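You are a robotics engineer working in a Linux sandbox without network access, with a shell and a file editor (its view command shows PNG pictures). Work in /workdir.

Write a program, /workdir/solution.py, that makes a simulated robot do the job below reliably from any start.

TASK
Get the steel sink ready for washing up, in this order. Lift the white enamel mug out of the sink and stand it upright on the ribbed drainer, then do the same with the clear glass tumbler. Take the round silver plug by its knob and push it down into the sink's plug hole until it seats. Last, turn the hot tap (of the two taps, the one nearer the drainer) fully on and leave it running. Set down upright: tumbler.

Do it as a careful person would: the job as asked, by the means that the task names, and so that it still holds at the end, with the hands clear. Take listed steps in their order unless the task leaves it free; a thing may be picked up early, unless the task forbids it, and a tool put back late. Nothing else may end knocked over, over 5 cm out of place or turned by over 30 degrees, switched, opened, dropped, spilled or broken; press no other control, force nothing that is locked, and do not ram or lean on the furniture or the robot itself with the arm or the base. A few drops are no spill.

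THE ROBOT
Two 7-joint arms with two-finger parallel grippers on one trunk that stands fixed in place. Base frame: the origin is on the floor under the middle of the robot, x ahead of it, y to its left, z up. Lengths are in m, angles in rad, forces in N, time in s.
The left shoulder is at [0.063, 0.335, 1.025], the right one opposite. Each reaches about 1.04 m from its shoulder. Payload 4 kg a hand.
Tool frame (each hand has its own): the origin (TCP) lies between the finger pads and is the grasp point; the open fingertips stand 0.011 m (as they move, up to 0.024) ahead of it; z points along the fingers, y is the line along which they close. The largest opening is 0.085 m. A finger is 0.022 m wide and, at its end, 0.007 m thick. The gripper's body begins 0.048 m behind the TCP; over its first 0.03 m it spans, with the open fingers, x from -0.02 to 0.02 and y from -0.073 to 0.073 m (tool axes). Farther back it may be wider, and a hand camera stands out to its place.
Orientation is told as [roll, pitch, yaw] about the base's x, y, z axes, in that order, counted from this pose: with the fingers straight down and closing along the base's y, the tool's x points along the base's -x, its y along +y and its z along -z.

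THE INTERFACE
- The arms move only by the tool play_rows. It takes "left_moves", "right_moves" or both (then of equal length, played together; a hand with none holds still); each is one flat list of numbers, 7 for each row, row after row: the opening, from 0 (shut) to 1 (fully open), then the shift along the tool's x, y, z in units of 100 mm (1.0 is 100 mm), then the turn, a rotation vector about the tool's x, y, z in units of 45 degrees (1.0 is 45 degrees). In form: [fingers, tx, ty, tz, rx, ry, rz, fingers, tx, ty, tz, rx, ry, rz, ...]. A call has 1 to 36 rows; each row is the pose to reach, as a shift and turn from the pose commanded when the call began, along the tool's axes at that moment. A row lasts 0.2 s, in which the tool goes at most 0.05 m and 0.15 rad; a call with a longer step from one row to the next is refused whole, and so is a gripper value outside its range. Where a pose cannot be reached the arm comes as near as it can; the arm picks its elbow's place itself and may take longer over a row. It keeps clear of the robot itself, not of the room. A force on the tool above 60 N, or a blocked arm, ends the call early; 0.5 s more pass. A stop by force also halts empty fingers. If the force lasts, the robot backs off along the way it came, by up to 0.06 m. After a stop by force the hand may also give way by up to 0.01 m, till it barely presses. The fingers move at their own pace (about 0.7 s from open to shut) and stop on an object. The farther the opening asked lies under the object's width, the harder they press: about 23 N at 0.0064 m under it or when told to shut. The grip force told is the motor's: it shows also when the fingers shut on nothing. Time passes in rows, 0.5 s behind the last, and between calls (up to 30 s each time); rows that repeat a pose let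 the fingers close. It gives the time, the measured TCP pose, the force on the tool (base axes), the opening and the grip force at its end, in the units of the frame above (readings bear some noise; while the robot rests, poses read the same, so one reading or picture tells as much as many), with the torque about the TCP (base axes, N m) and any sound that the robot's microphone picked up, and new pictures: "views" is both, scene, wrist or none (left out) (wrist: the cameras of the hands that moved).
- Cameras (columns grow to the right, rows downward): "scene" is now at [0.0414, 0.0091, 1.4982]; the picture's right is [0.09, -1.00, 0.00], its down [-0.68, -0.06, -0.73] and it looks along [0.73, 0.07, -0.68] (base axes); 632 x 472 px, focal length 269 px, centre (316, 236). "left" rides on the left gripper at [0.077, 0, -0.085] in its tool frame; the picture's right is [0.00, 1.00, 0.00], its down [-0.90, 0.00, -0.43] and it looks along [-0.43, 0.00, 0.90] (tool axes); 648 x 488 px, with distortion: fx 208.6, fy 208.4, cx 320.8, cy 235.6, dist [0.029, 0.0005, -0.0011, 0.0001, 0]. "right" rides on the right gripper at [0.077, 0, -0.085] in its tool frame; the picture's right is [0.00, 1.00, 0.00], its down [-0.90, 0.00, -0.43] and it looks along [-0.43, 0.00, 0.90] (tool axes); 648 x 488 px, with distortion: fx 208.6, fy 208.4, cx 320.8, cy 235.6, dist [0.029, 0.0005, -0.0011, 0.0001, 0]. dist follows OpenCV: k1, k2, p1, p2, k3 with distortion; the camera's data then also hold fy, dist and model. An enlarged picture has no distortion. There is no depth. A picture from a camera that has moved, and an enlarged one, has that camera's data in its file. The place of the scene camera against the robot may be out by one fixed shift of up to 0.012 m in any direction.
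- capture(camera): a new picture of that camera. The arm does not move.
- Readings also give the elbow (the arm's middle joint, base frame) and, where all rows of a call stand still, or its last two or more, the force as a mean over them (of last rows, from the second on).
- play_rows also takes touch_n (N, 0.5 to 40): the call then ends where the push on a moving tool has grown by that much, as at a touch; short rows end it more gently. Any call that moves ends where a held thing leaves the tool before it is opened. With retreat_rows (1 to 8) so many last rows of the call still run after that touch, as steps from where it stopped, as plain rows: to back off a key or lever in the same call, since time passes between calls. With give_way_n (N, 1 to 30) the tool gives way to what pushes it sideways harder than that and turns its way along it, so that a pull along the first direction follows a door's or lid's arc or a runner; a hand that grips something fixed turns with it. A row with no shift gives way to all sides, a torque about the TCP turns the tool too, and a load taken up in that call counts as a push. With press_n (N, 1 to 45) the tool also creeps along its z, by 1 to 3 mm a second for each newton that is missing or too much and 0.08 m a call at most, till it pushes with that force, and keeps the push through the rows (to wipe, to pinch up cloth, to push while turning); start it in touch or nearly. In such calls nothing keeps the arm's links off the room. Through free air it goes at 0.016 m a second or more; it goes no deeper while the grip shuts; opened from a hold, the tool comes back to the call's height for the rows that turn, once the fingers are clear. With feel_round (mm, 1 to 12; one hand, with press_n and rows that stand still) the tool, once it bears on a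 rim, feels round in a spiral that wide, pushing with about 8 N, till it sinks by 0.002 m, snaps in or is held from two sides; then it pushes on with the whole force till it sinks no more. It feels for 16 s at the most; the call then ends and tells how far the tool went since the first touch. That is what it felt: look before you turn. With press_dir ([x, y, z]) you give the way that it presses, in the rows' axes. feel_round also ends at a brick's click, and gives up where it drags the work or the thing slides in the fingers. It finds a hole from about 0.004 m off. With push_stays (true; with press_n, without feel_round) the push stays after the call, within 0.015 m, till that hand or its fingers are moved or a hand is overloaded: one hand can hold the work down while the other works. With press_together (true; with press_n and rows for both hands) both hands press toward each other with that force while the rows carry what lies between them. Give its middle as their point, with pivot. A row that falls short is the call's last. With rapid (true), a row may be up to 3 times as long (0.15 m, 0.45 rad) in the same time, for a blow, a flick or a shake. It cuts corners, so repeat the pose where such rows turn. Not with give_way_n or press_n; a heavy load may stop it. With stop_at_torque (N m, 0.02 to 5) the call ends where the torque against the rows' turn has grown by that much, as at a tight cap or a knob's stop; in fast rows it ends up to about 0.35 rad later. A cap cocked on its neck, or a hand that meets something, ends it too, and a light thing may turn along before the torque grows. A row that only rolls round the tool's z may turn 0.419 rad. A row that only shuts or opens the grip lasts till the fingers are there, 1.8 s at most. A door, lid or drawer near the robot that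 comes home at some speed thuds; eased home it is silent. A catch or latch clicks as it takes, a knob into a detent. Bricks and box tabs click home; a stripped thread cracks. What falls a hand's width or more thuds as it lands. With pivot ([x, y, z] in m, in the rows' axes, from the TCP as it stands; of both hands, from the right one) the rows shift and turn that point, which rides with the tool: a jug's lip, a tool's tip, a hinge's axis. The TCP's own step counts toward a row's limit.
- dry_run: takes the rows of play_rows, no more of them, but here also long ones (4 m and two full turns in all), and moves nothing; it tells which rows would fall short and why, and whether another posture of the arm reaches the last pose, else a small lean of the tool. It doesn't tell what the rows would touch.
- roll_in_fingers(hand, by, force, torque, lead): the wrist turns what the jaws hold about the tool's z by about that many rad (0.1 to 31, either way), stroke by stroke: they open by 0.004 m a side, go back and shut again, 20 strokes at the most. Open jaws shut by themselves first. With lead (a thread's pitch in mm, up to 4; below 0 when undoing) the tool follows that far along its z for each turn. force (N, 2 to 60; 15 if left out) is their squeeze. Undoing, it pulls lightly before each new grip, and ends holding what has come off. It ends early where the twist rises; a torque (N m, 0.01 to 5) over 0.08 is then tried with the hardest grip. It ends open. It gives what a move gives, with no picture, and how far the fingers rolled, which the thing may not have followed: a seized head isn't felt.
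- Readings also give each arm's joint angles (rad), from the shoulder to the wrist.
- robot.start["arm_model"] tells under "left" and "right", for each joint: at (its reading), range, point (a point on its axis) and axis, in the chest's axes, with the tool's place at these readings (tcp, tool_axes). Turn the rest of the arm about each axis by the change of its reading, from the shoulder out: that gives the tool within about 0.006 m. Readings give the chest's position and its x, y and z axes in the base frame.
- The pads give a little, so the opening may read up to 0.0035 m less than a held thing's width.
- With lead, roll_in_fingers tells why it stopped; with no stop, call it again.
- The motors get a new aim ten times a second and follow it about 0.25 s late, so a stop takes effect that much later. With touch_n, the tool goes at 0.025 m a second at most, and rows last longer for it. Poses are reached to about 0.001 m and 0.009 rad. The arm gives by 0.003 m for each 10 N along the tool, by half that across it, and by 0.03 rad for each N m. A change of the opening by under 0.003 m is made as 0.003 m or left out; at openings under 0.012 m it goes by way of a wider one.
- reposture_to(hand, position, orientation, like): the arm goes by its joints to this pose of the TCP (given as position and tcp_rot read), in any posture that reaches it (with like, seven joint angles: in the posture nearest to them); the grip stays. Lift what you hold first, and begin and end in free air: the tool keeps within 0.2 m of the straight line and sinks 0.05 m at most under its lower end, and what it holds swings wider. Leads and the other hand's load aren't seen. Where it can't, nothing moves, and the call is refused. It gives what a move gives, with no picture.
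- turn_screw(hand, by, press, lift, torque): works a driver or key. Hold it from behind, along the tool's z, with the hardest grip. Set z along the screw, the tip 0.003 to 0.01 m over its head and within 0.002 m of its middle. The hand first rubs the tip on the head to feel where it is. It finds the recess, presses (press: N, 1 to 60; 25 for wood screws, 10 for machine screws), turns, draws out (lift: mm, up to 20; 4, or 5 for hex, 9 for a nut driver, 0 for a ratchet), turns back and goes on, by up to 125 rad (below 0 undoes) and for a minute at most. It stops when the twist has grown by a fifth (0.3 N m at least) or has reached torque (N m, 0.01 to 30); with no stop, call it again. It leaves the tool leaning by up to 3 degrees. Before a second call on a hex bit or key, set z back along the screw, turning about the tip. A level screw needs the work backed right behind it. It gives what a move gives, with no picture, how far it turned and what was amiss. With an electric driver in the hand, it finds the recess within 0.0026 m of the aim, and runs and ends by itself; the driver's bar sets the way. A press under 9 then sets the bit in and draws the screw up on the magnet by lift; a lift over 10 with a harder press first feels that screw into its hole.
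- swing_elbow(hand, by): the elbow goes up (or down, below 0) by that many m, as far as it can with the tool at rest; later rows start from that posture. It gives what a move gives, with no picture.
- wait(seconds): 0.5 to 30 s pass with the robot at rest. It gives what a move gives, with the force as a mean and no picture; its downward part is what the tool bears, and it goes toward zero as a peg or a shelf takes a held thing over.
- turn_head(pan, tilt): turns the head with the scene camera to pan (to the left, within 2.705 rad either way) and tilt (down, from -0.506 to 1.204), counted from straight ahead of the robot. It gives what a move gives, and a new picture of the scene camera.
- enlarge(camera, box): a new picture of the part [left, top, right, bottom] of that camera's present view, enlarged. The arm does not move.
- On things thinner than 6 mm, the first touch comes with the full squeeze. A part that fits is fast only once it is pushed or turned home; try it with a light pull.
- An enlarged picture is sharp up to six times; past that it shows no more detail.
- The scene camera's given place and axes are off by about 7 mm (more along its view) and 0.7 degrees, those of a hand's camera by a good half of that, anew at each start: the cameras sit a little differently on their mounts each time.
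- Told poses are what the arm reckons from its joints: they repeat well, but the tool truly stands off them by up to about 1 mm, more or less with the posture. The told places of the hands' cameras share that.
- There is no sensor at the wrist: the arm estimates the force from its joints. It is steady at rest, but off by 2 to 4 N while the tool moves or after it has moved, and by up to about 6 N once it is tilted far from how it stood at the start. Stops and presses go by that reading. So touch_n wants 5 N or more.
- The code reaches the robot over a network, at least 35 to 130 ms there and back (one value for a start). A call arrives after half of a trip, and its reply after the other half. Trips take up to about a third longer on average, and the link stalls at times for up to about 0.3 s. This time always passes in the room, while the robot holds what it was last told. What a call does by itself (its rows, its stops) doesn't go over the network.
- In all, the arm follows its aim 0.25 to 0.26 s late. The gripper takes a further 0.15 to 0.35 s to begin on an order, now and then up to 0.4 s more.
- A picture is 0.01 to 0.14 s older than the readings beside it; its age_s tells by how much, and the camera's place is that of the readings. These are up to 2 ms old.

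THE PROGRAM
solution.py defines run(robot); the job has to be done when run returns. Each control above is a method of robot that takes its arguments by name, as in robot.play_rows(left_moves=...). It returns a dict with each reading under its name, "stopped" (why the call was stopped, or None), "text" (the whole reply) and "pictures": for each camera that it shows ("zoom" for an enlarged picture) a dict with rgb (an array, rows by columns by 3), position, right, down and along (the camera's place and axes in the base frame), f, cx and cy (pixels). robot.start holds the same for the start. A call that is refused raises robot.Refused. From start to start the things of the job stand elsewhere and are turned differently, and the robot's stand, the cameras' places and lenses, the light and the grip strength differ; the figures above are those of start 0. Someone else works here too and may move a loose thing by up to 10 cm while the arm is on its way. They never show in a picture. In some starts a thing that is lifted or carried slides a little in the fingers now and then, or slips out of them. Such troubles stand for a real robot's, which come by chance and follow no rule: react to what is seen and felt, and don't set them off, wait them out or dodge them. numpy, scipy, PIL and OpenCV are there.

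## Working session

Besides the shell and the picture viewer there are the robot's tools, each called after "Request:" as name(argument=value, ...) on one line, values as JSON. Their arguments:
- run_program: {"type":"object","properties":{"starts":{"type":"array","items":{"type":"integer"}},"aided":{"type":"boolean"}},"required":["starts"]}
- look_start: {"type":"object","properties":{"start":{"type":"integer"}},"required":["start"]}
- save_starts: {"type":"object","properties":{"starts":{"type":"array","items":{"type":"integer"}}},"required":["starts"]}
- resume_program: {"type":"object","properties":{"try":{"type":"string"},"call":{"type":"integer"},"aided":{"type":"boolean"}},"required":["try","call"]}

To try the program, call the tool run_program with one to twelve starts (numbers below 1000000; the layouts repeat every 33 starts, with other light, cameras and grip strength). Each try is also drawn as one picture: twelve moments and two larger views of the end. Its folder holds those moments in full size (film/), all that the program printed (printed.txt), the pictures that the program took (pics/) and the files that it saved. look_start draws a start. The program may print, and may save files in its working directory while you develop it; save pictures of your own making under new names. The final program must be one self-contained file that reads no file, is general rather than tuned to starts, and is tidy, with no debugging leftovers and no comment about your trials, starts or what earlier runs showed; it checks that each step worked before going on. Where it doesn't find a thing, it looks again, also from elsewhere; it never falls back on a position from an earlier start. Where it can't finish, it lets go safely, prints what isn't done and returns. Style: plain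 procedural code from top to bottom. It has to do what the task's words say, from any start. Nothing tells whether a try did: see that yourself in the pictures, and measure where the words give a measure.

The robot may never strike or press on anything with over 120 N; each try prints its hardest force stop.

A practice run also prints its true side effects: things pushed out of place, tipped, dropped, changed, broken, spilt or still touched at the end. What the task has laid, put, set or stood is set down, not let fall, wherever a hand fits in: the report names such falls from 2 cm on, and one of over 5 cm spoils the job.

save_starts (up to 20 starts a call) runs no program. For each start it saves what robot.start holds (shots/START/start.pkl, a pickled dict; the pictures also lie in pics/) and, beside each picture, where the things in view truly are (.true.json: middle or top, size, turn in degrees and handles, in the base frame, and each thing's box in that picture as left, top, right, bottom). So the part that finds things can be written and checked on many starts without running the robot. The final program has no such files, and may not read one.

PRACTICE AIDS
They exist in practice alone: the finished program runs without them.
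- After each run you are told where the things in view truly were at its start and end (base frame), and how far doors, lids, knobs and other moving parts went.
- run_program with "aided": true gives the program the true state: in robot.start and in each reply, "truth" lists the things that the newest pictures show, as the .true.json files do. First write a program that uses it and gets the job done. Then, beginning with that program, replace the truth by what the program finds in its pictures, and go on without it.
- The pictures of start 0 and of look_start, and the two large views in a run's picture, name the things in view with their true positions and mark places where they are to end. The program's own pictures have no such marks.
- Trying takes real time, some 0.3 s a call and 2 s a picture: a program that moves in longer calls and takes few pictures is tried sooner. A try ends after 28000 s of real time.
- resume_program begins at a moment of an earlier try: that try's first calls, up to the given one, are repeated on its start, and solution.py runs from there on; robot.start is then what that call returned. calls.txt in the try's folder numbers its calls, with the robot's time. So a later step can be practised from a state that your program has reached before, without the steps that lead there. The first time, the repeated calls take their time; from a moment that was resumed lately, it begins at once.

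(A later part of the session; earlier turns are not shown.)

View /workdir/view/sc0.png

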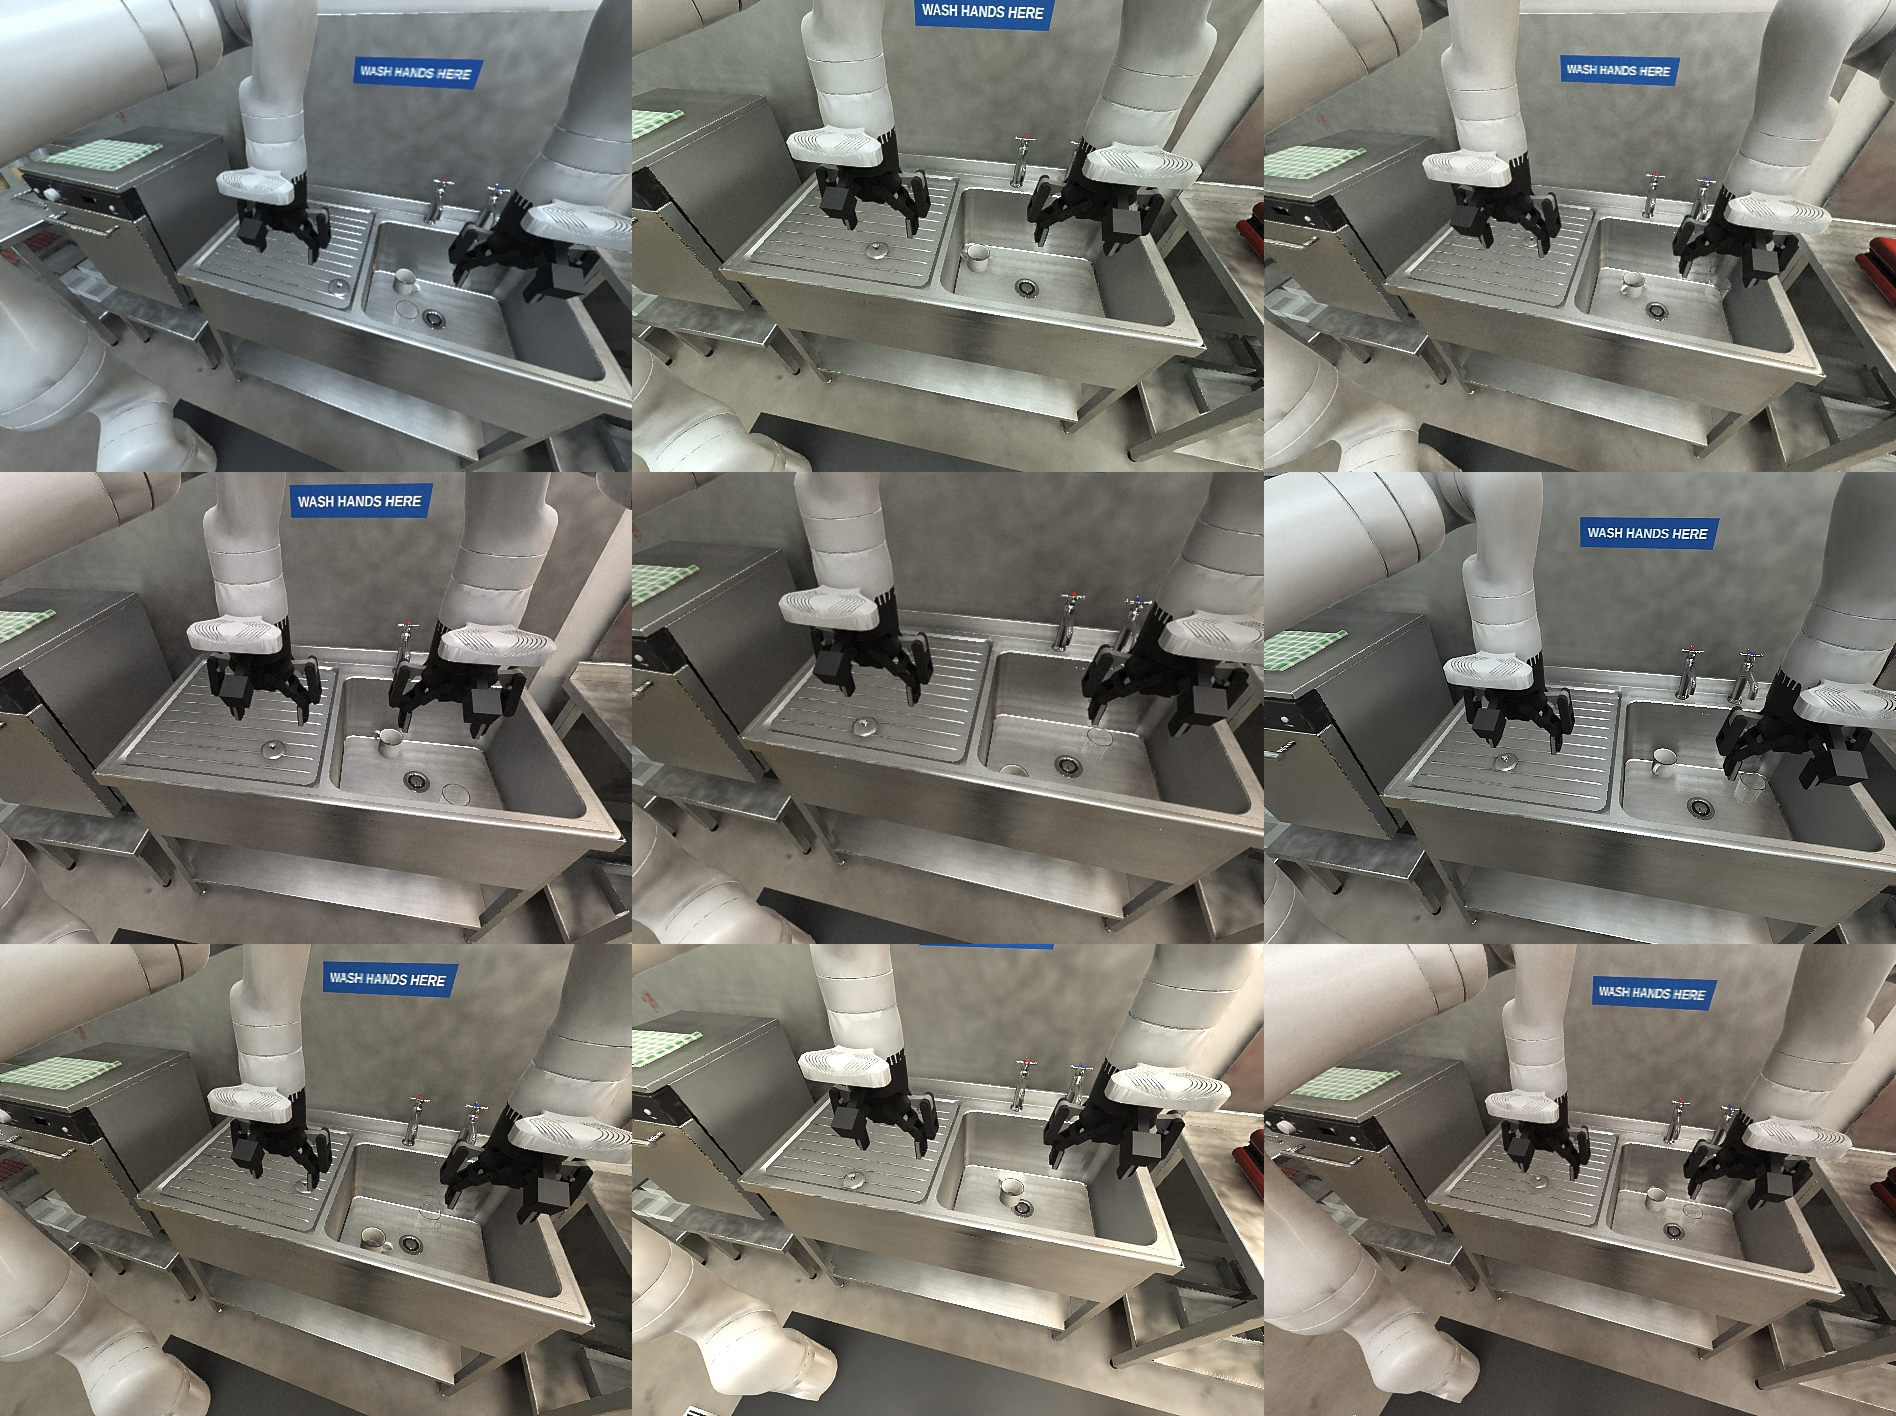

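View /workdir/view/sc1.png

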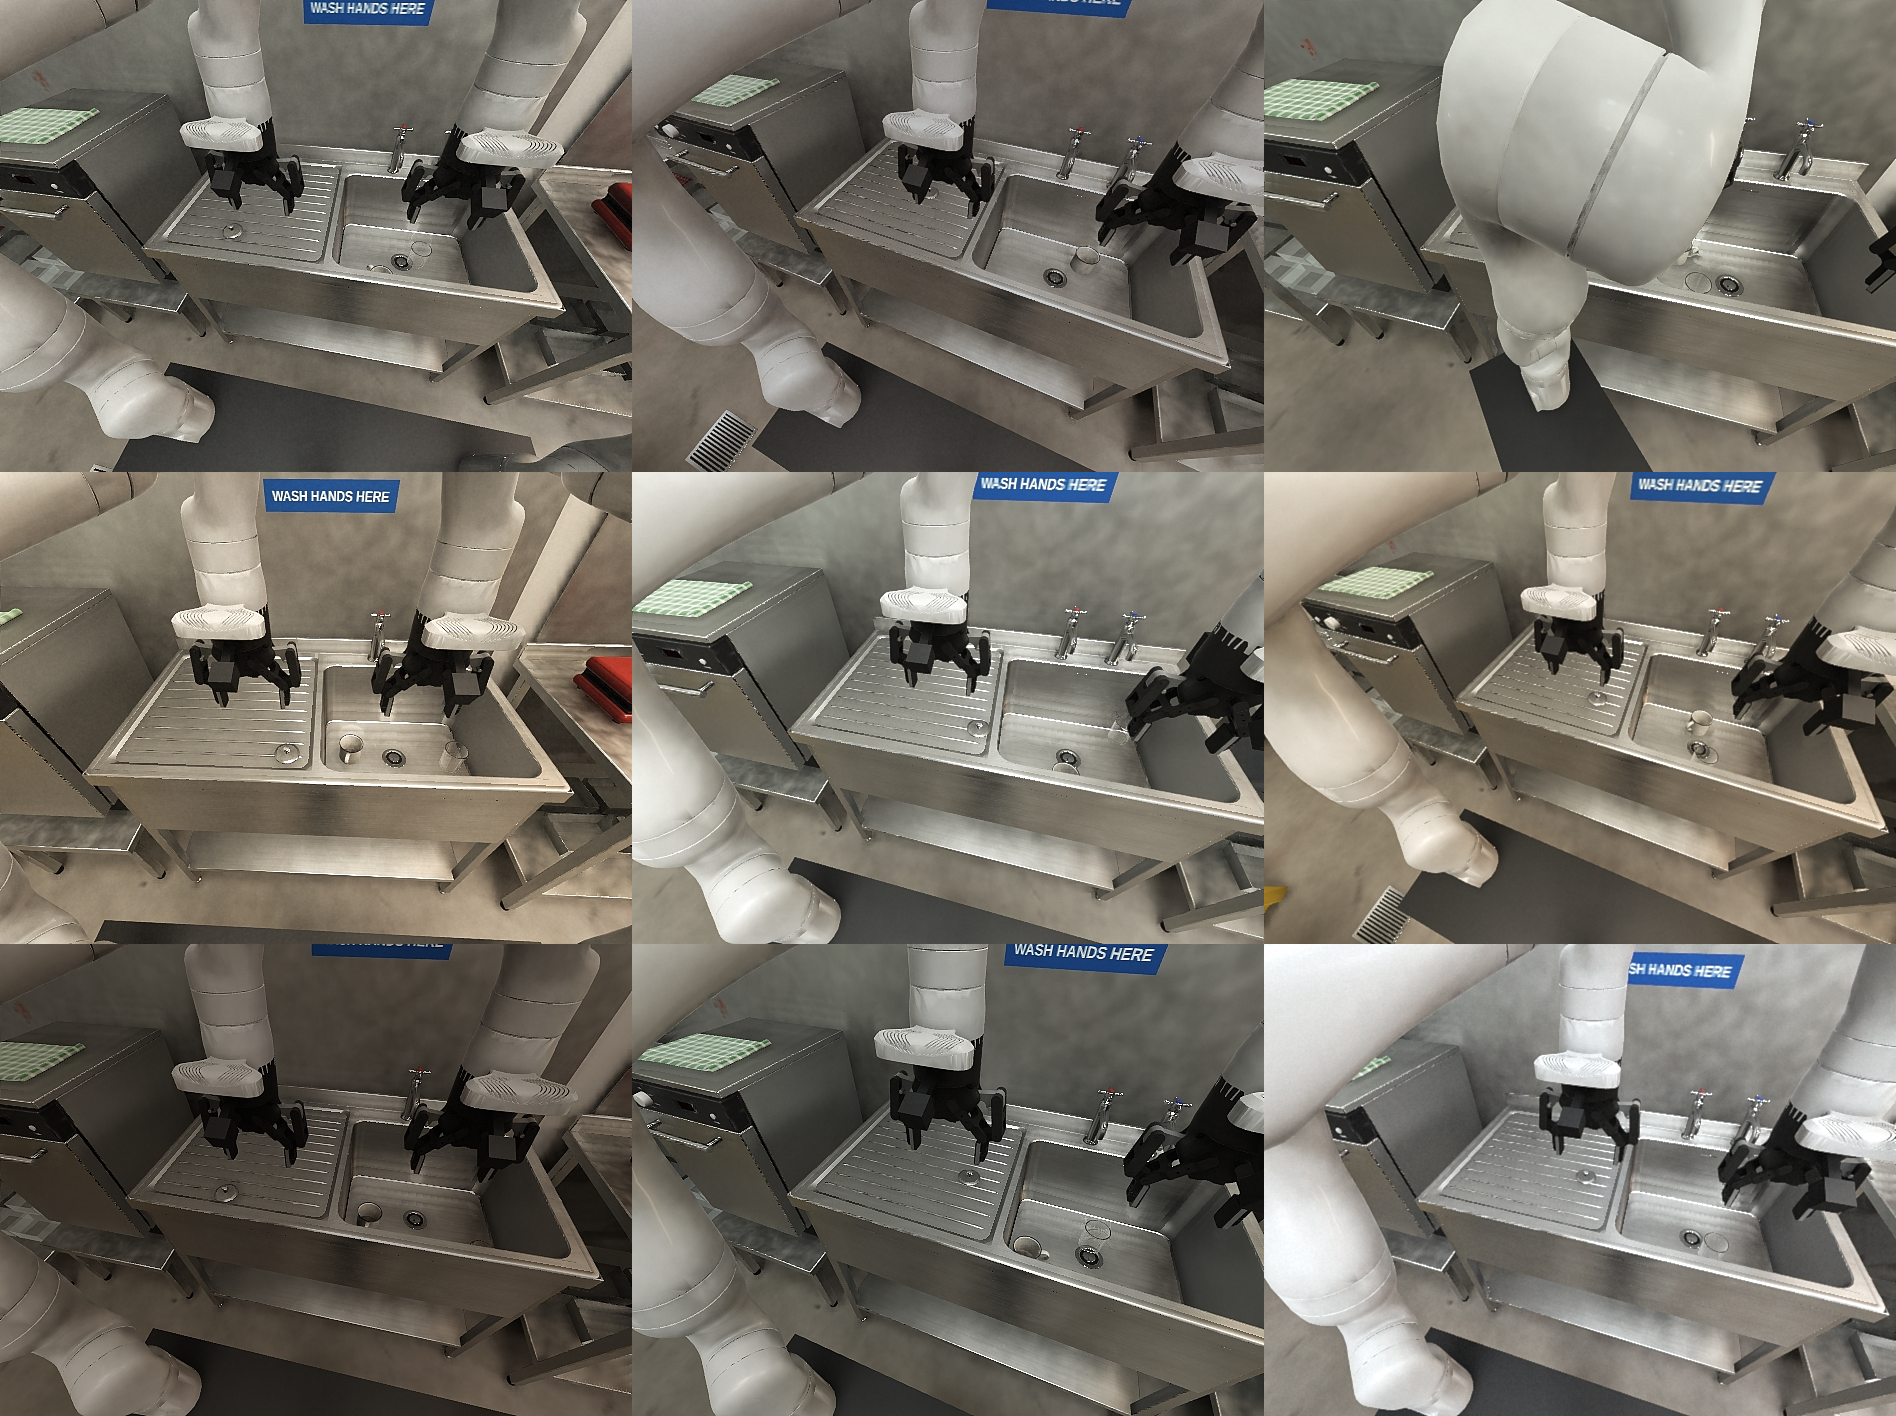

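```bash
cd /workdir; cat > dev/lst.py <<'E'
import json,pickle,sys,glob,os
for i in sorted(int(os.path.basename(p)) for p in glob.glob('shots/*')):
    T={}
    for c in ['scene','left','right']:
        for t in json.load(open(f'shots/{i}/pics/000_{c}.true.json'))['things']: T[t['name']]=t
    s=pickle.load(open(f'shots/{i}/start.pkl','rb'))
    print('==',i,s['left_position'],s['right_position'],s['head pan, tilt'],s['chest position'],[ (p['rgb'].shape[:2],p['f']) for p in s['pictures'].values()])
    for n,t in sorted(T.items()):
        print('  ',n,{k:v for k,v in t.items() if k not in('name','box','moves','axis','now')})
E
python3 dev/lst.py
```

```text
== 0 [0.3382, 0.165, 1.2406] [0.3347, -0.1723, 1.2147] [0.094, 0.749] [-0.0001, -0.0001, 1.0248] [((472, 632), 268.6), ((488, 648), 208.6), ((488, 648), 208.6)]
   catering sink drainer {'top': [0.725, 0.345, 0.895], 'size': [0.509, 0.51], 'yaw': -90.0}
   catering sink plug hole {'top': [0.73, -0.228, 0.617], 'size': [0.024, 0.024], 'yaw': -90.0}
   enamel mug {'centre': [0.789, -0.281, 0.657], 'size': [0.118, 0.086, 0.08], 'yaw': -101.0, 'tilt': 0, 'foot_top_z': [0.617, 0.697], 'handles': [[0.779, -0.337, 0.668]]}
   hot tap head {'centre': [0.99, -0.138, 1.073], 'handles': [[0.99, -0.138, 1.076]], 'pivot': [0.99, -0.138, 1.054], 'shut_open': [0.0, 85.0]}
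   plug {'centre': [0.668, 0.269, 0.908], 'size': [0.068, 0.068, 0.027], 'yaw': -82.0, 'tilt': 0, 'foot_top_z': [0.895, 0.922], 'handles': [[0.668, 0.269, 0.917]]}
   tumbler {'centre': [0.586, -0.375, 0.663], 'size': [0.08, 0.078, 0.092], 'yaw': -20.0, 'tilt': 0, 'foot_top_z': [0.617, 0.709]}
== 1 [0.3262, 0.1884, 1.2144] [0.3533, -0.1295, 1.2147] [0.321, 0.686] [0.0001, -0.0002, 1.0249] [((472, 632), 248.3), ((488, 648), 208.6), ((488, 648), 208.6)]
   catering sink drainer {'top': [0.725, 0.345, 0.895], 'size': [0.509, 0.51], 'yaw': -90.0}
   catering sink plug hole {'top': [0.73, -0.228, 0.617], 'size': [0.024, 0.024], 'yaw': -90.0}
   enamel mug {'centre': [0.843, -0.109, 0.657], 'size': [0.118, 0.086, 0.08], 'yaw': -120.0, 'tilt': 0, 'foot_top_z': [0.617, 0.697], 'handles': [[0.815, -0.159, 0.668]]}
   hot tap head {'centre': [0.99, -0.138, 1.073], 'handles': [[0.99, -0.138, 1.076]], 'pivot': [0.99, -0.138, 1.054], 'shut_open': [0.0, 85.0]}
   plug {'centre': [0.536, 0.131, 0.908], 'size': [0.068, 0.068, 0.027], 'yaw': 58.0, 'tilt': 0, 'foot_top_z': [0.895, 0.922], 'handles': [[0.536, 0.131, 0.917]]}
   tumbler {'centre': [0.671, -0.107, 0.663], 'size': [0.08, 0.078, 0.092], 'yaw': 177.0, 'tilt': 0, 'foot_top_z': [0.617, 0.709]}
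== 2 [0.34, 0.1613, 1.2148] [0.3571, -0.1174, 1.2147] [0.171, 0.77] [0.0001, 0.0, 1.0249] [((472, 632), 283.0), ((488, 648), 208.6), ((488, 648), 208.6)]
   catering sink drainer {'top': [0.725, 0.395, 0.895], 'size': [0.509, 0.51], 'yaw': -90.0}
   catering sink plug hole {'top': [0.73, -0.178, 0.617], 'size': [0.024, 0.024], 'yaw': -90.0}
   enamel mug {'centre': [0.81, 0.035, 0.657], 'size': [0.118, 0.086, 0.08], 'yaw': 83.0, 'tilt': 0, 'foot_top_z': [0.617, 0.697], 'handles': [[0.817, 0.091, 0.668]]}
   hot tap head {'centre': [0.99, -0.088, 1.073], 'handles': [[0.99, -0.088, 1.076]], 'pivot': [0.99, -0.088, 1.054], 'shut_open': [0.0, 85.0]}
   plug {'centre': [0.567, 0.306, 0.908], 'size': [0.068, 0.068, 0.027], 'yaw': -36.0, 'tilt': 0, 'foot_top_z': [0.895, 0.922], 'handles': [[0.567, 0.306, 0.917]]}
   tumbler {'centre': [0.543, -0.389, 0.663], 'size': [0.08, 0.078, 0.092], 'yaw': 2.0, 'tilt': 0, 'foot_top_z': [0.617, 0.709]}
== 3 [0.3175, 0.2018, 1.249] [0.3607, -0.1094, 1.2145] [0.234, 0.661] [0.0001, -0.0, 1.0249] [((472, 632), 260.1), ((488, 648), 208.6), ((488, 648), 208.6)]
   catering sink drainer {'top': [0.725, 0.445, 0.895], 'size': [0.509, 0.51], 'yaw': -90.0}
   catering sink plug hole {'top': [0.73, -0.128, 0.617], 'size': [0.024, 0.024], 'yaw': -90.0}
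   enamel mug {'centre': [0.797, -0.01, 0.657], 'size': [0.118, 0.086, 0.08], 'yaw': 140.0, 'tilt': 0, 'foot_top_z': [0.617, 0.697], 'handles': [[0.754, 0.027, 0.668]]}
   hot tap head {'centre': [0.99, -0.038, 1.073], 'handles': [[0.99, -0.038, 1.076]], 'pivot': [0.99, -0.038, 1.054], 'shut_open': [0.0, 85.0]}
   plug {'centre': [0.72, 0.374, 0.908], 'size': [0.068, 0.068, 0.027], 'yaw': -137.0, 'tilt': 0, 'foot_top_z': [0.895, 0.922], 'handles': [[0.72, 0.374, 0.917]]}
   tumbler {'centre': [0.862, -0.363, 0.663], 'size': [0.08, 0.078, 0.092], 'yaw': 53.0, 'tilt': 0, 'foot_top_z': [0.617, 0.709]}
== 4 [0.3537, 0.1286, 1.2142] [0.3608, -0.1075, 1.2147] [0.157, 0.696] [0.0001, -0.0001, 1.0249] [((472, 632), 297.8), ((488, 648), 208.6), ((488, 648), 208.6)]
   catering sink drainer {'top': [0.725, 0.345, 0.895], 'size': [0.509, 0.51], 'yaw': -90.0}
   catering sink plug hole {'top': [0.73, -0.228, 0.617], 'size': [0.024, 0.024], 'yaw': -90.0}
   enamel mug {'centre': [0.87, -0.121, 0.657], 'size': [0.118, 0.086, 0.08], 'yaw': 60.0, 'tilt': 0, 'foot_top_z': [0.617, 0.697], 'handles': [[0.899, -0.072, 0.668]]}
   hot tap head {'centre': [0.99, -0.138, 1.073], 'handles': [[0.99, -0.138, 1.076]], 'pivot': [0.99, -0.138, 1.054], 'shut_open': [0.0, 85.0]}
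   plug {'centre': [0.563, 0.216, 0.908], 'size': [0.068, 0.068, 0.027], 'yaw': 137.0, 'tilt': 0, 'foot_top_z': [0.895, 0.922], 'handles': [[0.563, 0.216, 0.917]]}
   tumbler {'centre': [0.626, -0.316, 0.663], 'size': [0.08, 0.078, 0.092], 'yaw': 40.0, 'tilt': 0, 'foot_top_z': [0.617, 0.709]}
== 5 [0.3299, 0.182, 1.2143] [0.3464, -0.1464, 1.2143] [0.22, 0.764] [-0.0, -0.0, 1.0247] [((472, 632), 320.1), ((488, 648), 208.6), ((488, 648), 208.6)]
   catering sink drainer {'top': [0.725, 0.345, 0.895], 'size': [0.509, 0.51], 'yaw': -90.0}
   catering sink plug hole {'top': [0.73, -0.228, 0.617], 'size': [0.024, 0.024], 'yaw': -90.0}
   enamel mug {'centre': [0.595, -0.062, 0.657], 'size': [0.118, 0.086, 0.08], 'yaw': -95.0, 'tilt': 0, 'foot_top_z': [0.617, 0.697], 'handles': [[0.589, -0.119, 0.668]]}
   hot tap head {'centre': [0.99, -0.138, 1.073], 'handles': [[0.99, -0.138, 1.076]], 'pivot': [0.99, -0.138, 1.054], 'shut_open': [0.0, 85.0]}
   plug {'centre': [0.524, 0.352, 0.908], 'size': [0.068, 0.068, 0.027], 'yaw': -35.0, 'tilt': 0, 'foot_top_z': [0.895, 0.922], 'handles': [[0.524, 0.352, 0.917]]}
   tumbler {'centre': [0.8, -0.307, 0.663], 'size': [0.08, 0.078, 0.092], 'yaw': 46.0, 'tilt': 0, 'foot_top_z': [0.617, 0.709]}
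== 6 [0.3416, 0.1579, 1.2143] [0.3331, -0.1745, 1.2144] [0.161, 0.628] [0.0001, -0.0001, 1.0248] [((472, 632), 303.7), ((488, 648), 208.6), ((488, 648), 208.6)]
   catering sink drainer {'top': [0.725, 0.295, 0.895], 'size': [0.509, 0.51], 'yaw': -90.0}
   catering sink plug hole {'top': [0.73, -0.278, 0.617], 'size': [0.024, 0.024], 'yaw': -90.0}
   enamel mug {'centre': [0.872, -0.146, 0.657], 'size': [0.118, 0.086, 0.08], 'yaw': 146.0, 'tilt': 0, 'foot_top_z': [0.617, 0.697], 'handles': [[0.824, -0.114, 0.668]]}
   hot tap head {'centre': [0.99, -0.188, 1.073], 'handles': [[0.99, -0.188, 1.076]], 'pivot': [0.99, -0.188, 1.054], 'shut_open': [0.0, 85.0]}
   plug {'centre': [0.58, 0.327, 0.908], 'size': [0.068, 0.068, 0.027], 'yaw': 57.0, 'tilt': 0, 'foot_top_z': [0.895, 0.922], 'handles': [[0.58, 0.327, 0.917]]}
   tumbler {'centre': [0.801, -0.438, 0.663], 'size': [0.08, 0.078, 0.092], 'yaw': 89.0, 'tilt': 0, 'foot_top_z': [0.617, 0.709]}
== 7 [0.3311, 0.1793, 1.2146] [0.3576, -0.1158, 1.2139] [0.323, 0.738] [0.0, -0.0001, 1.0248] [((472, 632), 268.0), ((488, 648), 208.6), ((488, 648), 208.6)]
   catering sink drainer {'top': [0.725, 0.445, 0.895], 'size': [0.509, 0.51], 'yaw': -90.0}
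   catering sink plug hole {'top': [0.73, -0.128, 0.617], 'size': [0.024, 0.024], 'yaw': -90.0}
   enamel mug {'centre': [0.659, 0.002, 0.657], 'size': [0.118, 0.086, 0.08], 'yaw': -96.0, 'tilt': 0, 'foot_top_z': [0.617, 0.697], 'handles': [[0.653, -0.055, 0.668]]}
   hot tap head {'centre': [0.99, -0.038, 1.073], 'handles': [[0.99, -0.038, 1.076]], 'pivot': [0.99, -0.038, 1.054], 'shut_open': [0.0, 85.0]}
   plug {'centre': [0.635, 0.264, 0.908], 'size': [0.068, 0.068, 0.027], 'yaw': 146.0, 'tilt': 0, 'foot_top_z': [0.895, 0.922], 'handles': [[0.635, 0.264, 0.917]]}
   tumbler {'centre': [0.835, -0.172, 0.663], 'size': [0.08, 0.078, 0.092], 'yaw': 1.0, 'tilt': 0, 'foot_top_z': [0.617, 0.709]}
== 8 [0.3333, 0.1741, 1.2145] [0.3571, -0.1188, 1.2142] [0.229, 0.824] [0.0001, 0.0, 1.0249] [((472, 632), 267.5), ((488, 648), 208.6), ((488, 648), 208.6)]
   catering sink drainer {'top': [0.725, 0.445, 0.895], 'size': [0.509, 0.51], 'yaw': -90.0}
   catering sink plug hole {'top': [0.73, -0.128, 0.617], 'size': [0.024, 0.024], 'yaw': -90.0}
   enamel mug {'centre': [0.773, -0.062, 0.657], 'size': [0.118, 0.086, 0.08], 'yaw': 47.0, 'tilt': 0, 'foot_top_z': [0.617, 0.697], 'handles': [[0.812, -0.021, 0.668]]}
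   hot tap head {'centre': [0.99, -0.038, 1.073], 'handles': [[0.99, -0.038, 1.076]], 'pivot': [0.99, -0.038, 1.054], 'shut_open': [0.0, 85.0]}
   plug {'centre': [0.501, 0.411, 0.908], 'size': [0.068, 0.068, 0.027], 'yaw': 132.0, 'tilt': 0, 'foot_top_z': [0.895, 0.922], 'handles': [[0.501, 0.411, 0.917]]}
   tumbler {'centre': [0.532, -0.336, 0.663], 'size': [0.08, 0.078, 0.092], 'yaw': -114.0, 'tilt': 0, 'foot_top_z': [0.617, 0.709]}
== 9 [0.3399, 0.1603, 1.215] [0.3497, -0.137, 1.2145] [0.241, 0.773] [-0.0002, -0.0, 1.0247] [((472, 632), 242.6), ((488, 648), 208.6), ((488, 648), 208.6)]
   catering sink drainer {'top': [0.725, 0.345, 0.895], 'size': [0.509, 0.51], 'yaw': -90.0}
   catering sink plug hole {'top': [0.73, -0.228, 0.617], 'size': [0.024, 0.024], 'yaw': -90.0}
   enamel mug {'centre': [0.872, -0.13, 0.657], 'size': [0.118, 0.086, 0.08], 'yaw': 19.0, 'tilt': 0, 'foot_top_z': [0.617, 0.697], 'handles': [[0.926, -0.111, 0.668]]}
   hot tap head {'centre': [0.99, -0.138, 1.073], 'handles': [[0.99, -0.138, 1.076]], 'pivot': [0.99, -0.138, 1.054], 'shut_open': [0.0, 85.0]}
   plug {'centre': [0.607, 0.319, 0.908], 'size': [0.068, 0.068, 0.027], 'yaw': 131.0, 'tilt': 0, 'foot_top_z': [0.895, 0.922], 'handles': [[0.607, 0.319, 0.917]]}
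   tumbler {'centre': [0.783, -0.282, 0.663], 'size': [0.08, 0.078, 0.092], 'yaw': -44.0, 'tilt': 0, 'foot_top_z': [0.617, 0.709]}
== 10 [0.3364, 0.1683, 1.2146] [0.353, -0.1313, 1.2142] [0.176, 0.82] [0.0001, 0.0001, 1.0248] [((472, 632), 247.9), ((488, 648), 208.6), ((488, 648), 208.6)]
   catering sink drainer {'top': [0.725, 0.345, 0.895], 'size': [0.509, 0.51], 'yaw': -90.0}
   catering sink plug hole {'top': [0.73, -0.228, 0.617], 'size': [0.024, 0.024], 'yaw': -90.0}
   enamel mug {'centre': [0.603, -0.118, 0.657], 'size': [0.118, 0.086, 0.08], 'yaw': 43.0, 'tilt': 0, 'foot_top_z': [0.617, 0.697], 'handles': [[0.644, -0.079, 0.668]]}
   hot tap head {'centre': [0.99, -0.138, 1.073], 'handles': [[0.99, -0.138, 1.076]], 'pivot': [0.99, -0.138, 1.054], 'shut_open': [0.0, 85.0]}
   plug {'centre': [0.542, 0.396, 0.908], 'size': [0.068, 0.068, 0.027], 'yaw': 34.0, 'tilt': 0, 'foot_top_z': [0.895, 0.922], 'handles': [[0.542, 0.396, 0.917]]}
   tumbler {'centre': [0.74, -0.286, 0.663], 'size': [0.08, 0.078, 0.092], 'yaw': 74.0, 'tilt': 0, 'foot_top_z': [0.617, 0.709]}
== 11 [0.3356, 0.1701, 1.2145] [0.3571, -0.1184, 1.214] [0.401, 0.833] [-0.0001, -0.0001, 1.0248] [((472, 632), 266.8), ((488, 648), 208.6), ((488, 648), 208.6)]
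   catering sink drainer {'top': [0.725, 0.445, 0.895], 'size': [0.509, 0.51], 'yaw': -90.0}
   catering sink plug hole {'top': [0.73, -0.128, 0.617], 'size': [0.024, 0.024], 'yaw': -90.0}
   enamel mug {'centre': [0.839, -0.216, 0.657], 'size': [0.118, 0.086, 0.08], 'yaw': -5.0, 'tilt': 0, 'foot_top_z': [0.617, 0.697], 'handles': [[0.895, -0.22, 0.668]]}
   hot tap head {'centre': [0.99, -0.038, 1.073], 'handles': [[0.99, -0.038, 1.076]], 'pivot': [0.99, -0.038, 1.054], 'shut_open': [0.0, 85.0]}
   plug {'centre': [0.705, 0.39, 0.908], 'size': [0.068, 0.068, 0.027], 'yaw': -170.0, 'tilt': 0, 'foot_top_z': [0.895, 0.922], 'handles': [[0.705, 0.39, 0.917]]}
   tumbler {'centre': [0.523, -0.134, 0.663], 'size': [0.08, 0.078, 0.092], 'yaw': 78.0, 'tilt': 0, 'foot_top_z': [0.617, 0.709]}
== 12 [0.3166, 0.3334, 1.215] [0.3743, 0.0397, 1.2146] [1.038, 0.796] [-0.0001, -0.0, 1.0248] [((472, 632), 308.5), ((488, 648), 208.6), ((488, 648), 208.6)]
   catering sink drainer {'top': [0.339, 0.757, 0.895], 'size': [0.509, 0.51], 'yaw': -45.0}
   catering sink plug hole {'top': [0.748, 0.355, 0.617], 'size': [0.024, 0.024], 'yaw': -45.0}
   enamel mug {'centre': [0.686, 0.534, 0.657], 'size': [0.118, 0.086, 0.08], 'yaw': -42.0, 'tilt': 0, 'foot_top_z': [0.617, 0.697], 'handles': [[0.728, 0.496, 0.668]]}
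   hot tap head {'centre': [0.868, 0.603, 1.073], 'handles': [[0.868, 0.603, 1.076]], 'pivot': [0.868, 0.603, 1.054], 'shut_open': [0.0, 85.0]}
   plug {'centre': [0.267, 0.542, 0.908], 'size': [0.068, 0.068, 0.027], 'yaw': -98.0, 'tilt': 0, 'foot_top_z': [0.895, 0.922], 'handles': [[0.267, 0.542, 0.917]]}
   tumbler {'centre': [0.595, 0.382, 0.663], 'size': [0.08, 0.078, 0.092], 'yaw': -94.0, 'tilt': 0, 'foot_top_z': [0.617, 0.709]}
== 13 [0.3598, 0.1101, 1.2144] [0.3501, -0.1373, 1.2144] [0.047, 0.744] [-0.0001, 0.0, 1.0246] [((472, 632), 281.0), ((488, 648), 208.6), ((488, 648), 208.6)]
   catering sink drainer {'top': [0.725, 0.295, 0.895], 'size': [0.509, 0.51], 'yaw': -90.0}
   catering sink plug hole {'top': [0.73, -0.278, 0.617], 'size': [0.024, 0.024], 'yaw': -90.0}
   enamel mug {'centre': [0.716, -0.101, 0.657], 'size': [0.118, 0.086, 0.08], 'yaw': 164.0, 'tilt': 0, 'foot_top_z': [0.617, 0.697], 'handles': [[0.661, -0.085, 0.668]]}
   hot tap head {'centre': [0.99, -0.188, 1.073], 'handles': [[0.99, -0.188, 1.076]], 'pivot': [0.99, -0.188, 1.054], 'shut_open': [0.0, 85.0]}
   plug {'centre': [0.511, 0.097, 0.908], 'size': [0.068, 0.068, 0.027], 'yaw': 175.0, 'tilt': 0, 'foot_top_z': [0.895, 0.922], 'handles': [[0.511, 0.097, 0.917]]}
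   tumbler {'centre': [0.704, -0.48, 0.663], 'size': [0.08, 0.078, 0.092], 'yaw': 89.0, 'tilt': 0, 'foot_top_z': [0.617, 0.709]}
== 14 [0.3565, 0.12, 1.2145] [0.3171, -0.2024, 1.2147] [0.229, 0.773] [0.0001, -0.0, 1.0248] [((472, 632), 270.2), ((488, 648), 208.6), ((488, 648), 208.6)]
   catering sink drainer {'top': [0.725, 0.296, 0.895], 'size': [0.509, 0.51], 'yaw': -90.0}
   catering sink plug hole {'top': [0.73, -0.277, 0.617], 'size': [0.024, 0.024], 'yaw': -90.0}
   enamel mug {'centre': [0.6, -0.251, 0.657], 'size': [0.118, 0.086, 0.08], 'yaw': -106.0, 'tilt': 0, 'foot_top_z': [0.617, 0.697], 'handles': [[0.584, -0.306, 0.668]]}
   hot tap head {'centre': [0.99, -0.187, 1.073], 'handles': [[0.99, -0.187, 1.076]], 'pivot': [0.99, -0.187, 1.054], 'shut_open': [0.0, 85.0]}
   plug {'centre': [0.556, 0.066, 0.908], 'size': [0.068, 0.068, 0.027], 'yaw': 15.0, 'tilt': 0, 'foot_top_z': [0.895, 0.922], 'handles': [[0.556, 0.066, 0.917]]}
   tumbler {'centre': [0.88, -0.48, 0.663], 'size': [0.08, 0.078, 0.092], 'yaw': -65.0, 'tilt': 0, 'foot_top_z': [0.617, 0.709]}
== 15 [0.3438, 0.152, 1.2147] [0.3428, -0.154, 1.214] [0.367, 0.833] [0.0, 0.0003, 1.0246] [((472, 632), 243.6), ((488, 648), 208.6), ((488, 648), 208.6)]
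   catering sink drainer {'top': [0.725, 0.345, 0.895], 'size': [0.509, 0.51], 'yaw': -90.0}
   catering sink plug hole {'top': [0.73, -0.228, 0.617], 'size': [0.024, 0.024], 'yaw': -90.0}
   enamel mug {'centre': [0.826, -0.203, 0.657], 'size': [0.118, 0.086, 0.08], 'yaw': 134.0, 'tilt': 0, 'foot_top_z': [0.617, 0.697], 'handles': [[0.787, -0.162, 0.668]]}
   hot tap head {'centre': [0.99, -0.138, 1.073], 'handles': [[0.99, -0.138, 1.076]], 'pivot': [0.99, -0.138, 1.054], 'shut_open': [0.0, 85.0]}
   plug {'centre': [0.6, 0.187, 0.908], 'size': [0.068, 0.068, 0.027], 'yaw': 99.0, 'tilt': 0, 'foot_top_z': [0.895, 0.922], 'handles': [[0.6, 0.187, 0.917]]}
   tumbler {'centre': [0.643, -0.231, 0.663], 'size': [0.08, 0.078, 0.092], 'yaw': 75.0, 'tilt': 0, 'foot_top_z': [0.617, 0.709]}
== 16 [0.3355, 0.17, 1.2146] [0.3595, -0.1109, 1.2143] [0.201, 0.815] [0.0, 0.0, 1.0248] [((472, 632), 276.0), ((488, 648), 208.6), ((488, 648), 208.6)]
   catering sink drainer {'top': [0.725, 0.345, 0.895], 'size': [0.509, 0.51], 'yaw': -90.0}
   catering sink plug hole {'top': [0.73, -0.228, 0.617], 'size': [0.024, 0.024], 'yaw': -90.0}
   enamel mug {'centre': [0.656, -0.046, 0.657], 'size': [0.118, 0.086, 0.08], 'yaw': 174.0, 'tilt': 0, 'foot_top_z': [0.617, 0.697], 'handles': [[0.6, -0.04, 0.668]]}
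   hot tap head {'centre': [0.99, -0.138, 1.073], 'handles': [[0.99, -0.138, 1.076]], 'pivot': [0.99, -0.138, 1.054], 'shut_open': [0.0, 85.0]}
   plug {'centre': [0.497, 0.378, 0.908], 'size': [0.068, 0.068, 0.027], 'yaw': -98.0, 'tilt': 0, 'foot_top_z': [0.895, 0.922], 'handles': [[0.497, 0.378, 0.917]]}
   tumbler {'centre': [0.575, -0.406, 0.663], 'size': [0.08, 0.078, 0.092], 'yaw': -96.0, 'tilt': 0, 'foot_top_z': [0.617, 0.709]}
== 17 [0.3451, 0.1496, 1.2477] [0.35, -0.1382, 1.2359] [0.36, 0.756] [-0.0, -0.0, 1.0249] [((472, 632), 296.1), ((488, 648), 208.6), ((488, 648), 208.6)]
   catering sink drainer {'top': [0.725, 0.345, 0.895], 'size': [0.509, 0.51], 'yaw': -90.0}
   catering sink plug hole {'top': [0.73, -0.228, 0.617], 'size': [0.024, 0.024], 'yaw': -90.0}
   enamel mug {'centre': [0.638, -0.034, 0.657], 'size': [0.118, 0.086, 0.08], 'yaw': -83.0, 'tilt': 0, 'foot_top_z': [0.617, 0.697], 'handles': [[0.645, -0.09, 0.668]]}
   hot tap head {'centre': [0.99, -0.138, 1.073], 'handles': [[0.99, -0.138, 1.076]], 'pivot': [0.99, -0.138, 1.054], 'shut_open': [0.0, 85.0]}
   plug {'centre': [0.67, 0.198, 0.908], 'size': [0.068, 0.068, 0.027], 'yaw': -142.0, 'tilt': 0, 'foot_top_z': [0.895, 0.922], 'handles': [[0.67, 0.198, 0.917]]}
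   tumbler {'centre': [0.779, -0.226, 0.663], 'size': [0.08, 0.078, 0.092], 'yaw': 100.0, 'tilt': 0, 'foot_top_z': [0.617, 0.709]}
== 18 [0.3607, 0.1069, 1.2383] [0.3422, -0.1547, 1.215] [0.274, 0.749] [0.0003, 0.0001, 1.0249] [((472, 632), 271.0), ((488, 648), 208.6), ((488, 648), 208.6)]
   catering sink drainer {'top': [0.725, 0.345, 0.895], 'size': [0.509, 0.51], 'yaw': -90.0}
   catering sink plug hole {'top': [0.73, -0.228, 0.617], 'size': [0.024, 0.024], 'yaw': -90.0}
   enamel mug {'centre': [0.559, -0.326, 0.657], 'size': [0.118, 0.086, 0.08], 'yaw': -98.0, 'tilt': 0, 'foot_top_z': [0.617, 0.697], 'handles': [[0.551, -0.382, 0.668]]}
   hot tap head {'centre': [0.99, -0.138, 1.073], 'handles': [[0.99, -0.138, 1.076]], 'pivot': [0.99, -0.138, 1.054], 'shut_open': [0.0, 85.0]}
   plug {'centre': [0.663, 0.184, 0.908], 'size': [0.068, 0.068, 0.027], 'yaw': -113.0, 'tilt': 0, 'foot_top_z': [0.895, 0.922], 'handles': [[0.663, 0.184, 0.917]]}
   tumbler {'centre': [0.665, -0.283, 0.663], 'size': [0.08, 0.078, 0.092], 'yaw': 84.0, 'tilt': 0, 'foot_top_z': [0.617, 0.709]}
== 19 [0.3323, 0.1754, 1.2144] [0.3588, -0.1131, 1.2145] [0.321, 0.719] [-0.0002, -0.0001, 1.025] [((472, 632), 270.4), ((488, 648), 208.6), ((488, 648), 208.6)]
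   catering sink drainer {'top': [0.725, 0.395, 0.895], 'size': [0.509, 0.51], 'yaw': -90.0}
   catering sink plug hole {'top': [0.73, -0.178, 0.617], 'size': [0.024, 0.024], 'yaw': -90.0}
   enamel mug {'centre': [0.783, -0.253, 0.657], 'size': [0.118, 0.086, 0.08], 'yaw': 158.0, 'tilt': 0, 'foot_top_z': [0.617, 0.697], 'handles': [[0.731, -0.231, 0.668]]}
   hot tap head {'centre': [0.99, -0.088, 1.073], 'handles': [[0.99, -0.088, 1.076]], 'pivot': [0.99, -0.088, 1.054], 'shut_open': [0.0, 85.0]}
   plug {'centre': [0.643, 0.263, 0.908], 'size': [0.068, 0.068, 0.027], 'yaw': 170.0, 'tilt': 0, 'foot_top_z': [0.895, 0.922], 'handles': [[0.643, 0.263, 0.917]]}
   tumbler {'centre': [0.556, -0.061, 0.663], 'size': [0.08, 0.078, 0.092], 'yaw': -76.0, 'tilt': 0, 'foot_top_z': [0.617, 0.709]}
```

Request:
save_starts(starts=[20,21,22,23,24,25,26,27,28,29,30,31,32,33,45,78])

```text
shots/20: start.pkl, pics/000_scene.true.json, pics/000_right.true.json, pics/000_left.true.json
shots/21: start.pkl, pics/000_scene.true.json, pics/000_right.true.json, pics/000_left.true.json
shots/22: start.pkl, pics/000_scene.true.json, pics/000_right.true.json, pics/000_left.true.json
shots/23: start.pkl, pics/000_scene.true.json, pics/000_right.true.json, pics/000_left.true.json
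shots/24: start.pkl, pics/000_scene.true.json, pics/000_right.true.json, pics/000_left.true.json
shots/25: start.pkl, pics/000_scene.true.json, pics/000_right.true.json, pics/000_left.true.json
shots/26: start.pkl, pics/000_scene.true.json, pics/000_right.true.json, pics/000_left.true.json
shots/27: start.pkl, pics/000_scene.true.json, pics/000_right.true.json, pics/000_left.true.json
shots/28: start.pkl, pics/000_scene.true.json, pics/000_right.true.json, pics/000_left.true.json
shots/29: start.pkl, pics/000_scene.true.json, pics/000_right.true.json, pics/000_left.true.json
shots/30: start.pkl, pics/000_scene.true.json, pics/000_right.true.json, pics/000_left.true.json
shots/31: start.pkl, pics/000_scene.true.json, pics/000_right.true.json, pics/000_left.true.json
shots/32: start.pkl, pics/000_scene.true.json, pics/000_right.true.json, pics/000_left.true.json
shots/33: start.pkl, pics/000_scene.true.json, pics/000_right.true.json, pics/000_left.true.json
shots/45: start.pkl, pics/000_scene.true.json, pics/000_right.true.json, pics/000_left.true.json
shots/78: start.pkl, pics/000_scene.true.json, pics/000_right.true.json, pics/000_left.true.json
```

```bash
cd /workdir; cat > dev/lst.py <<'E'
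import json,pickle,sys,glob,os,numpy as np
for i in sorted(int(os.path.basename(p)) for p in glob.glob('shots/*')):
    T={}
    for c in ['scene','left','right']:
        for t in json.load(open(f'shots/{i}/pics/000_{c}.true.json'))['things']: T[t['name']]=t
    s=pickle.load(open(f'shots/{i}/start.pkl','rb'))
    h=T['catering sink plug hole']; a=np.radians(h['yaw']+90); R=np.array([[np.cos(a),np.sin(a)],[-np.sin(a),np.cos(a)]])
    loc=lambda p: np.round(R@(np.array(p[:2])-h['top'][:2]),3).tolist()
    print(i,'hole',h['top'],h['yaw']+90,'pan',s['head pan, tilt'][0],'mug',loc(T['enamel mug']['centre']),T['enamel mug']['yaw']-h['yaw']-90,'tum',loc(T['tumbler']['centre']),'plug',loc(T['plug']['centre']),'tap',loc(T['hot tap head']['centre']), [n for n in T if n not in('enamel mug','tumbler','plug','hot tap head','catering sink plug hole','catering sink drainer')], {t.get('tilt') for t in T.values()})
E
python3 dev/lst.py
```

```text
0 hole [0.73, -0.228, 0.617] 0.0 pan 0.094 mug [0.059, -0.053] -101.0 tum [-0.144, -0.147] plug [-0.062, 0.497] tap [0.26, 0.09] [] {0, None}
1 hole [0.73, -0.228, 0.617] 0.0 pan 0.321 mug [0.113, 0.119] -120.0 tum [-0.059, 0.121] plug [-0.194, 0.359] tap [0.26, 0.09] [] {0, None}
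2 hole [0.73, -0.178, 0.617] 0.0 pan 0.171 mug [0.08, 0.213] 83.0 tum [-0.187, -0.211] plug [-0.163, 0.484] tap [0.26, 0.09] [] {0, None}
3 hole [0.73, -0.128, 0.617] 0.0 pan 0.234 mug [0.067, 0.118] 140.0 tum [0.132, -0.235] plug [-0.01, 0.502] tap [0.26, 0.09] [] {0, None}
4 hole [0.73, -0.228, 0.617] 0.0 pan 0.157 mug [0.14, 0.107] 60.0 tum [-0.104, -0.088] plug [-0.167, 0.444] tap [0.26, 0.09] [] {0, None}
5 hole [0.73, -0.228, 0.617] 0.0 pan 0.22 mug [-0.135, 0.166] -95.0 tum [0.07, -0.079] plug [-0.206, 0.58] tap [0.26, 0.09] [] {0, None}
6 hole [0.73, -0.278, 0.617] 0.0 pan 0.161 mug [0.142, 0.132] 146.0 tum [0.071, -0.16] plug [-0.15, 0.605] tap [0.26, 0.09] [] {0, None}
7 hole [0.73, -0.128, 0.617] 0.0 pan 0.323 mug [-0.071, 0.13] -96.0 tum [0.105, -0.044] plug [-0.095, 0.392] tap [0.26, 0.09] [] {0, None}
8 hole [0.73, -0.128, 0.617] 0.0 pan 0.229 mug [0.043, 0.066] 47.0 tum [-0.198, -0.208] plug [-0.229, 0.539] tap [0.26, 0.09] [] {0, None}
9 hole [0.73, -0.228, 0.617] 0.0 pan 0.241 mug [0.142, 0.098] 19.0 tum [0.053, -0.054] plug [-0.123, 0.547] tap [0.26, 0.09] [] {0, None}
10 hole [0.73, -0.228, 0.617] 0.0 pan 0.176 mug [-0.127, 0.11] 43.0 tum [0.01, -0.058] plug [-0.188, 0.624] tap [0.26, 0.09] [] {0, None}
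11 hole [0.73, -0.128, 0.617] 0.0 pan 0.401 mug [0.109, -0.088] -5.0 tum [-0.207, -0.006] plug [-0.025, 0.518] tap [0.26, 0.09] [] {0, None}
12 hole [0.748, 0.355, 0.617] 45.0 pan 1.038 mug [0.083, 0.17] -87.0 tum [-0.089, 0.127] plug [-0.208, 0.472] tap [0.26, 0.091] [] {0, None}
13 hole [0.73, -0.278, 0.617] 0.0 pan 0.047 mug [-0.014, 0.177] 164.0 tum [-0.026, -0.202] plug [-0.219, 0.375] tap [0.26, 0.09] [] {0, None}
14 hole [0.73, -0.277, 0.617] 0.0 pan 0.229 mug [-0.13, 0.026] -106.0 tum [0.15, -0.203] plug [-0.174, 0.343] tap [0.26, 0.09] [] {0, None}
15 hole [0.73, -0.228, 0.617] 0.0 pan 0.367 mug [0.096, 0.025] 134.0 tum [-0.087, -0.003] plug [-0.13, 0.415] tap [0.26, 0.09] [] {0, None}
16 hole [0.73, -0.228, 0.617] 0.0 pan 0.201 mug [-0.074, 0.182] 174.0 tum [-0.155, -0.178] plug [-0.233, 0.606] tap [0.26, 0.09] [] {0, None}
17 hole [0.73, -0.228, 0.617] 0.0 pan 0.36 mug [-0.092, 0.194] -83.0 tum [0.049, 0.002] plug [-0.06, 0.426] tap [0.26, 0.09] [] {0, None}
18 hole [0.73, -0.228, 0.617] 0.0 pan 0.274 mug [-0.171, -0.098] -98.0 tum [-0.065, -0.055] plug [-0.067, 0.412] tap [0.26, 0.09] [] {0, None}
19 hole [0.73, -0.178, 0.617] 0.0 pan 0.321 mug [0.053, -0.075] 158.0 tum [-0.174, 0.117] plug [-0.087, 0.441] tap [0.26, 0.09] [] {0, None}
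20 hole [0.73, -0.278, 0.617] 0.0 pan 0.408 mug [0.072, 0.045] -125.0 tum [-0.188, 0.085] plug [-0.134, 0.55] tap [0.26, 0.09] [] {0, None}
21 hole [0.73, -0.228, 0.617] 0.0 pan 0.19 mug [-0.004, 0.082] 144.0 tum [0.12, -0.112] plug [-0.183, 0.545] tap [0.26, 0.09] [] {0, None}
22 hole [0.73, -0.178, 0.617] 0.0 pan 0.283 mug [-0.068, 0.043] 111.0 tum [0.099, -0.025] plug [0.042, 0.385] tap [0.26, 0.09] [] {0, None}
23 hole [0.73, -0.178, 0.617] 0.0 pan 0.387 mug [0.098, 0.071] 53.0 tum [-0.034, -0.122] plug [-0.083, 0.338] tap [0.26, 0.09] [] {0, None}
24 hole [0.73, -0.228, 0.617] 0.0 pan 0.18 mug [0.099, 0.06] -89.0 tum [-0.219, -0.192] plug [0.029, 0.529] tap [0.26, 0.09] [] {0, None}
25 hole [0.73, -0.178, 0.617] 0.0 pan 0.312 mug [0.007, -0.085] 51.0 tum [-0.162, -0.092] plug [0.006, 0.509] tap [0.26, 0.09] [] {0, None}
26 hole [0.73, -0.128, 0.617] 0.0 pan 0.25 mug [-0.133, 0.08] 116.0 tum [0.09, -0.227] plug [0.009, 0.354] tap [0.26, 0.09] [] {0, None}
27 hole [0.73, -0.278, 0.617] 0.0 pan 0.054 mug [0.067, -0.091] -104.0 tum [-0.109, -0.196] plug [-0.102, 0.409] tap [0.26, 0.09] [] {0, None}
28 hole [0.73, -0.228, 0.617] 0.0 pan 0.222 mug [-0.067, 0.18] 25.0 tum [-0.082, -0.218] plug [-0.05, 0.514] tap [0.26, 0.09] [] {0, None}
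29 hole [0.73, -0.228, 0.617] 0.0 pan 0.208 mug [-0.208, 0.098] 76.0 tum [-0.052, -0.033] plug [-0.049, 0.409] tap [0.26, 0.09] [] {0, None}
30 hole [0.73, -0.228, 0.617] 0.0 pan 0.225 mug [-0.185, 0.112] 3.0 tum [-0.035, -0.113] plug [0.069, 0.448] tap [0.26, 0.09] [] {0, None}
31 hole [0.568, -0.535, 0.617] -45.0 pan -0.436 mug [-0.021, 0.082] 87.0 tum [-0.177, -0.205] plug [-0.123, 0.557] tap [0.26, 0.089] [] {0, None}
32 hole [0.73, -0.228, 0.617] 0.0 pan 0.209 mug [-0.092, 0.136] -114.0 tum [0.13, -0.161] plug [0.046, 0.438] tap [0.26, 0.09] [] {0, None}
33 hole [0.73, -0.228, 0.617] 0.0 pan 0.19 mug [0.059, -0.053] -101.0 tum [-0.144, -0.147] plug [-0.062, 0.497] tap [0.26, 0.09] [] {0, None}
45 hole [0.748, 0.355, 0.617] 45.0 pan 0.946 mug [0.083, 0.17] -87.0 tum [-0.089, 0.127] plug [-0.208, 0.472] tap [0.26, 0.091] [] {0, None}
78 hole [0.748, 0.356, 0.617] 45.0 pan 0.913 mug [0.082, 0.17] -87.0 tum [-0.09, 0.127] plug [-0.209, 0.472] tap [0.26, 0.09] [] {0, None}
```

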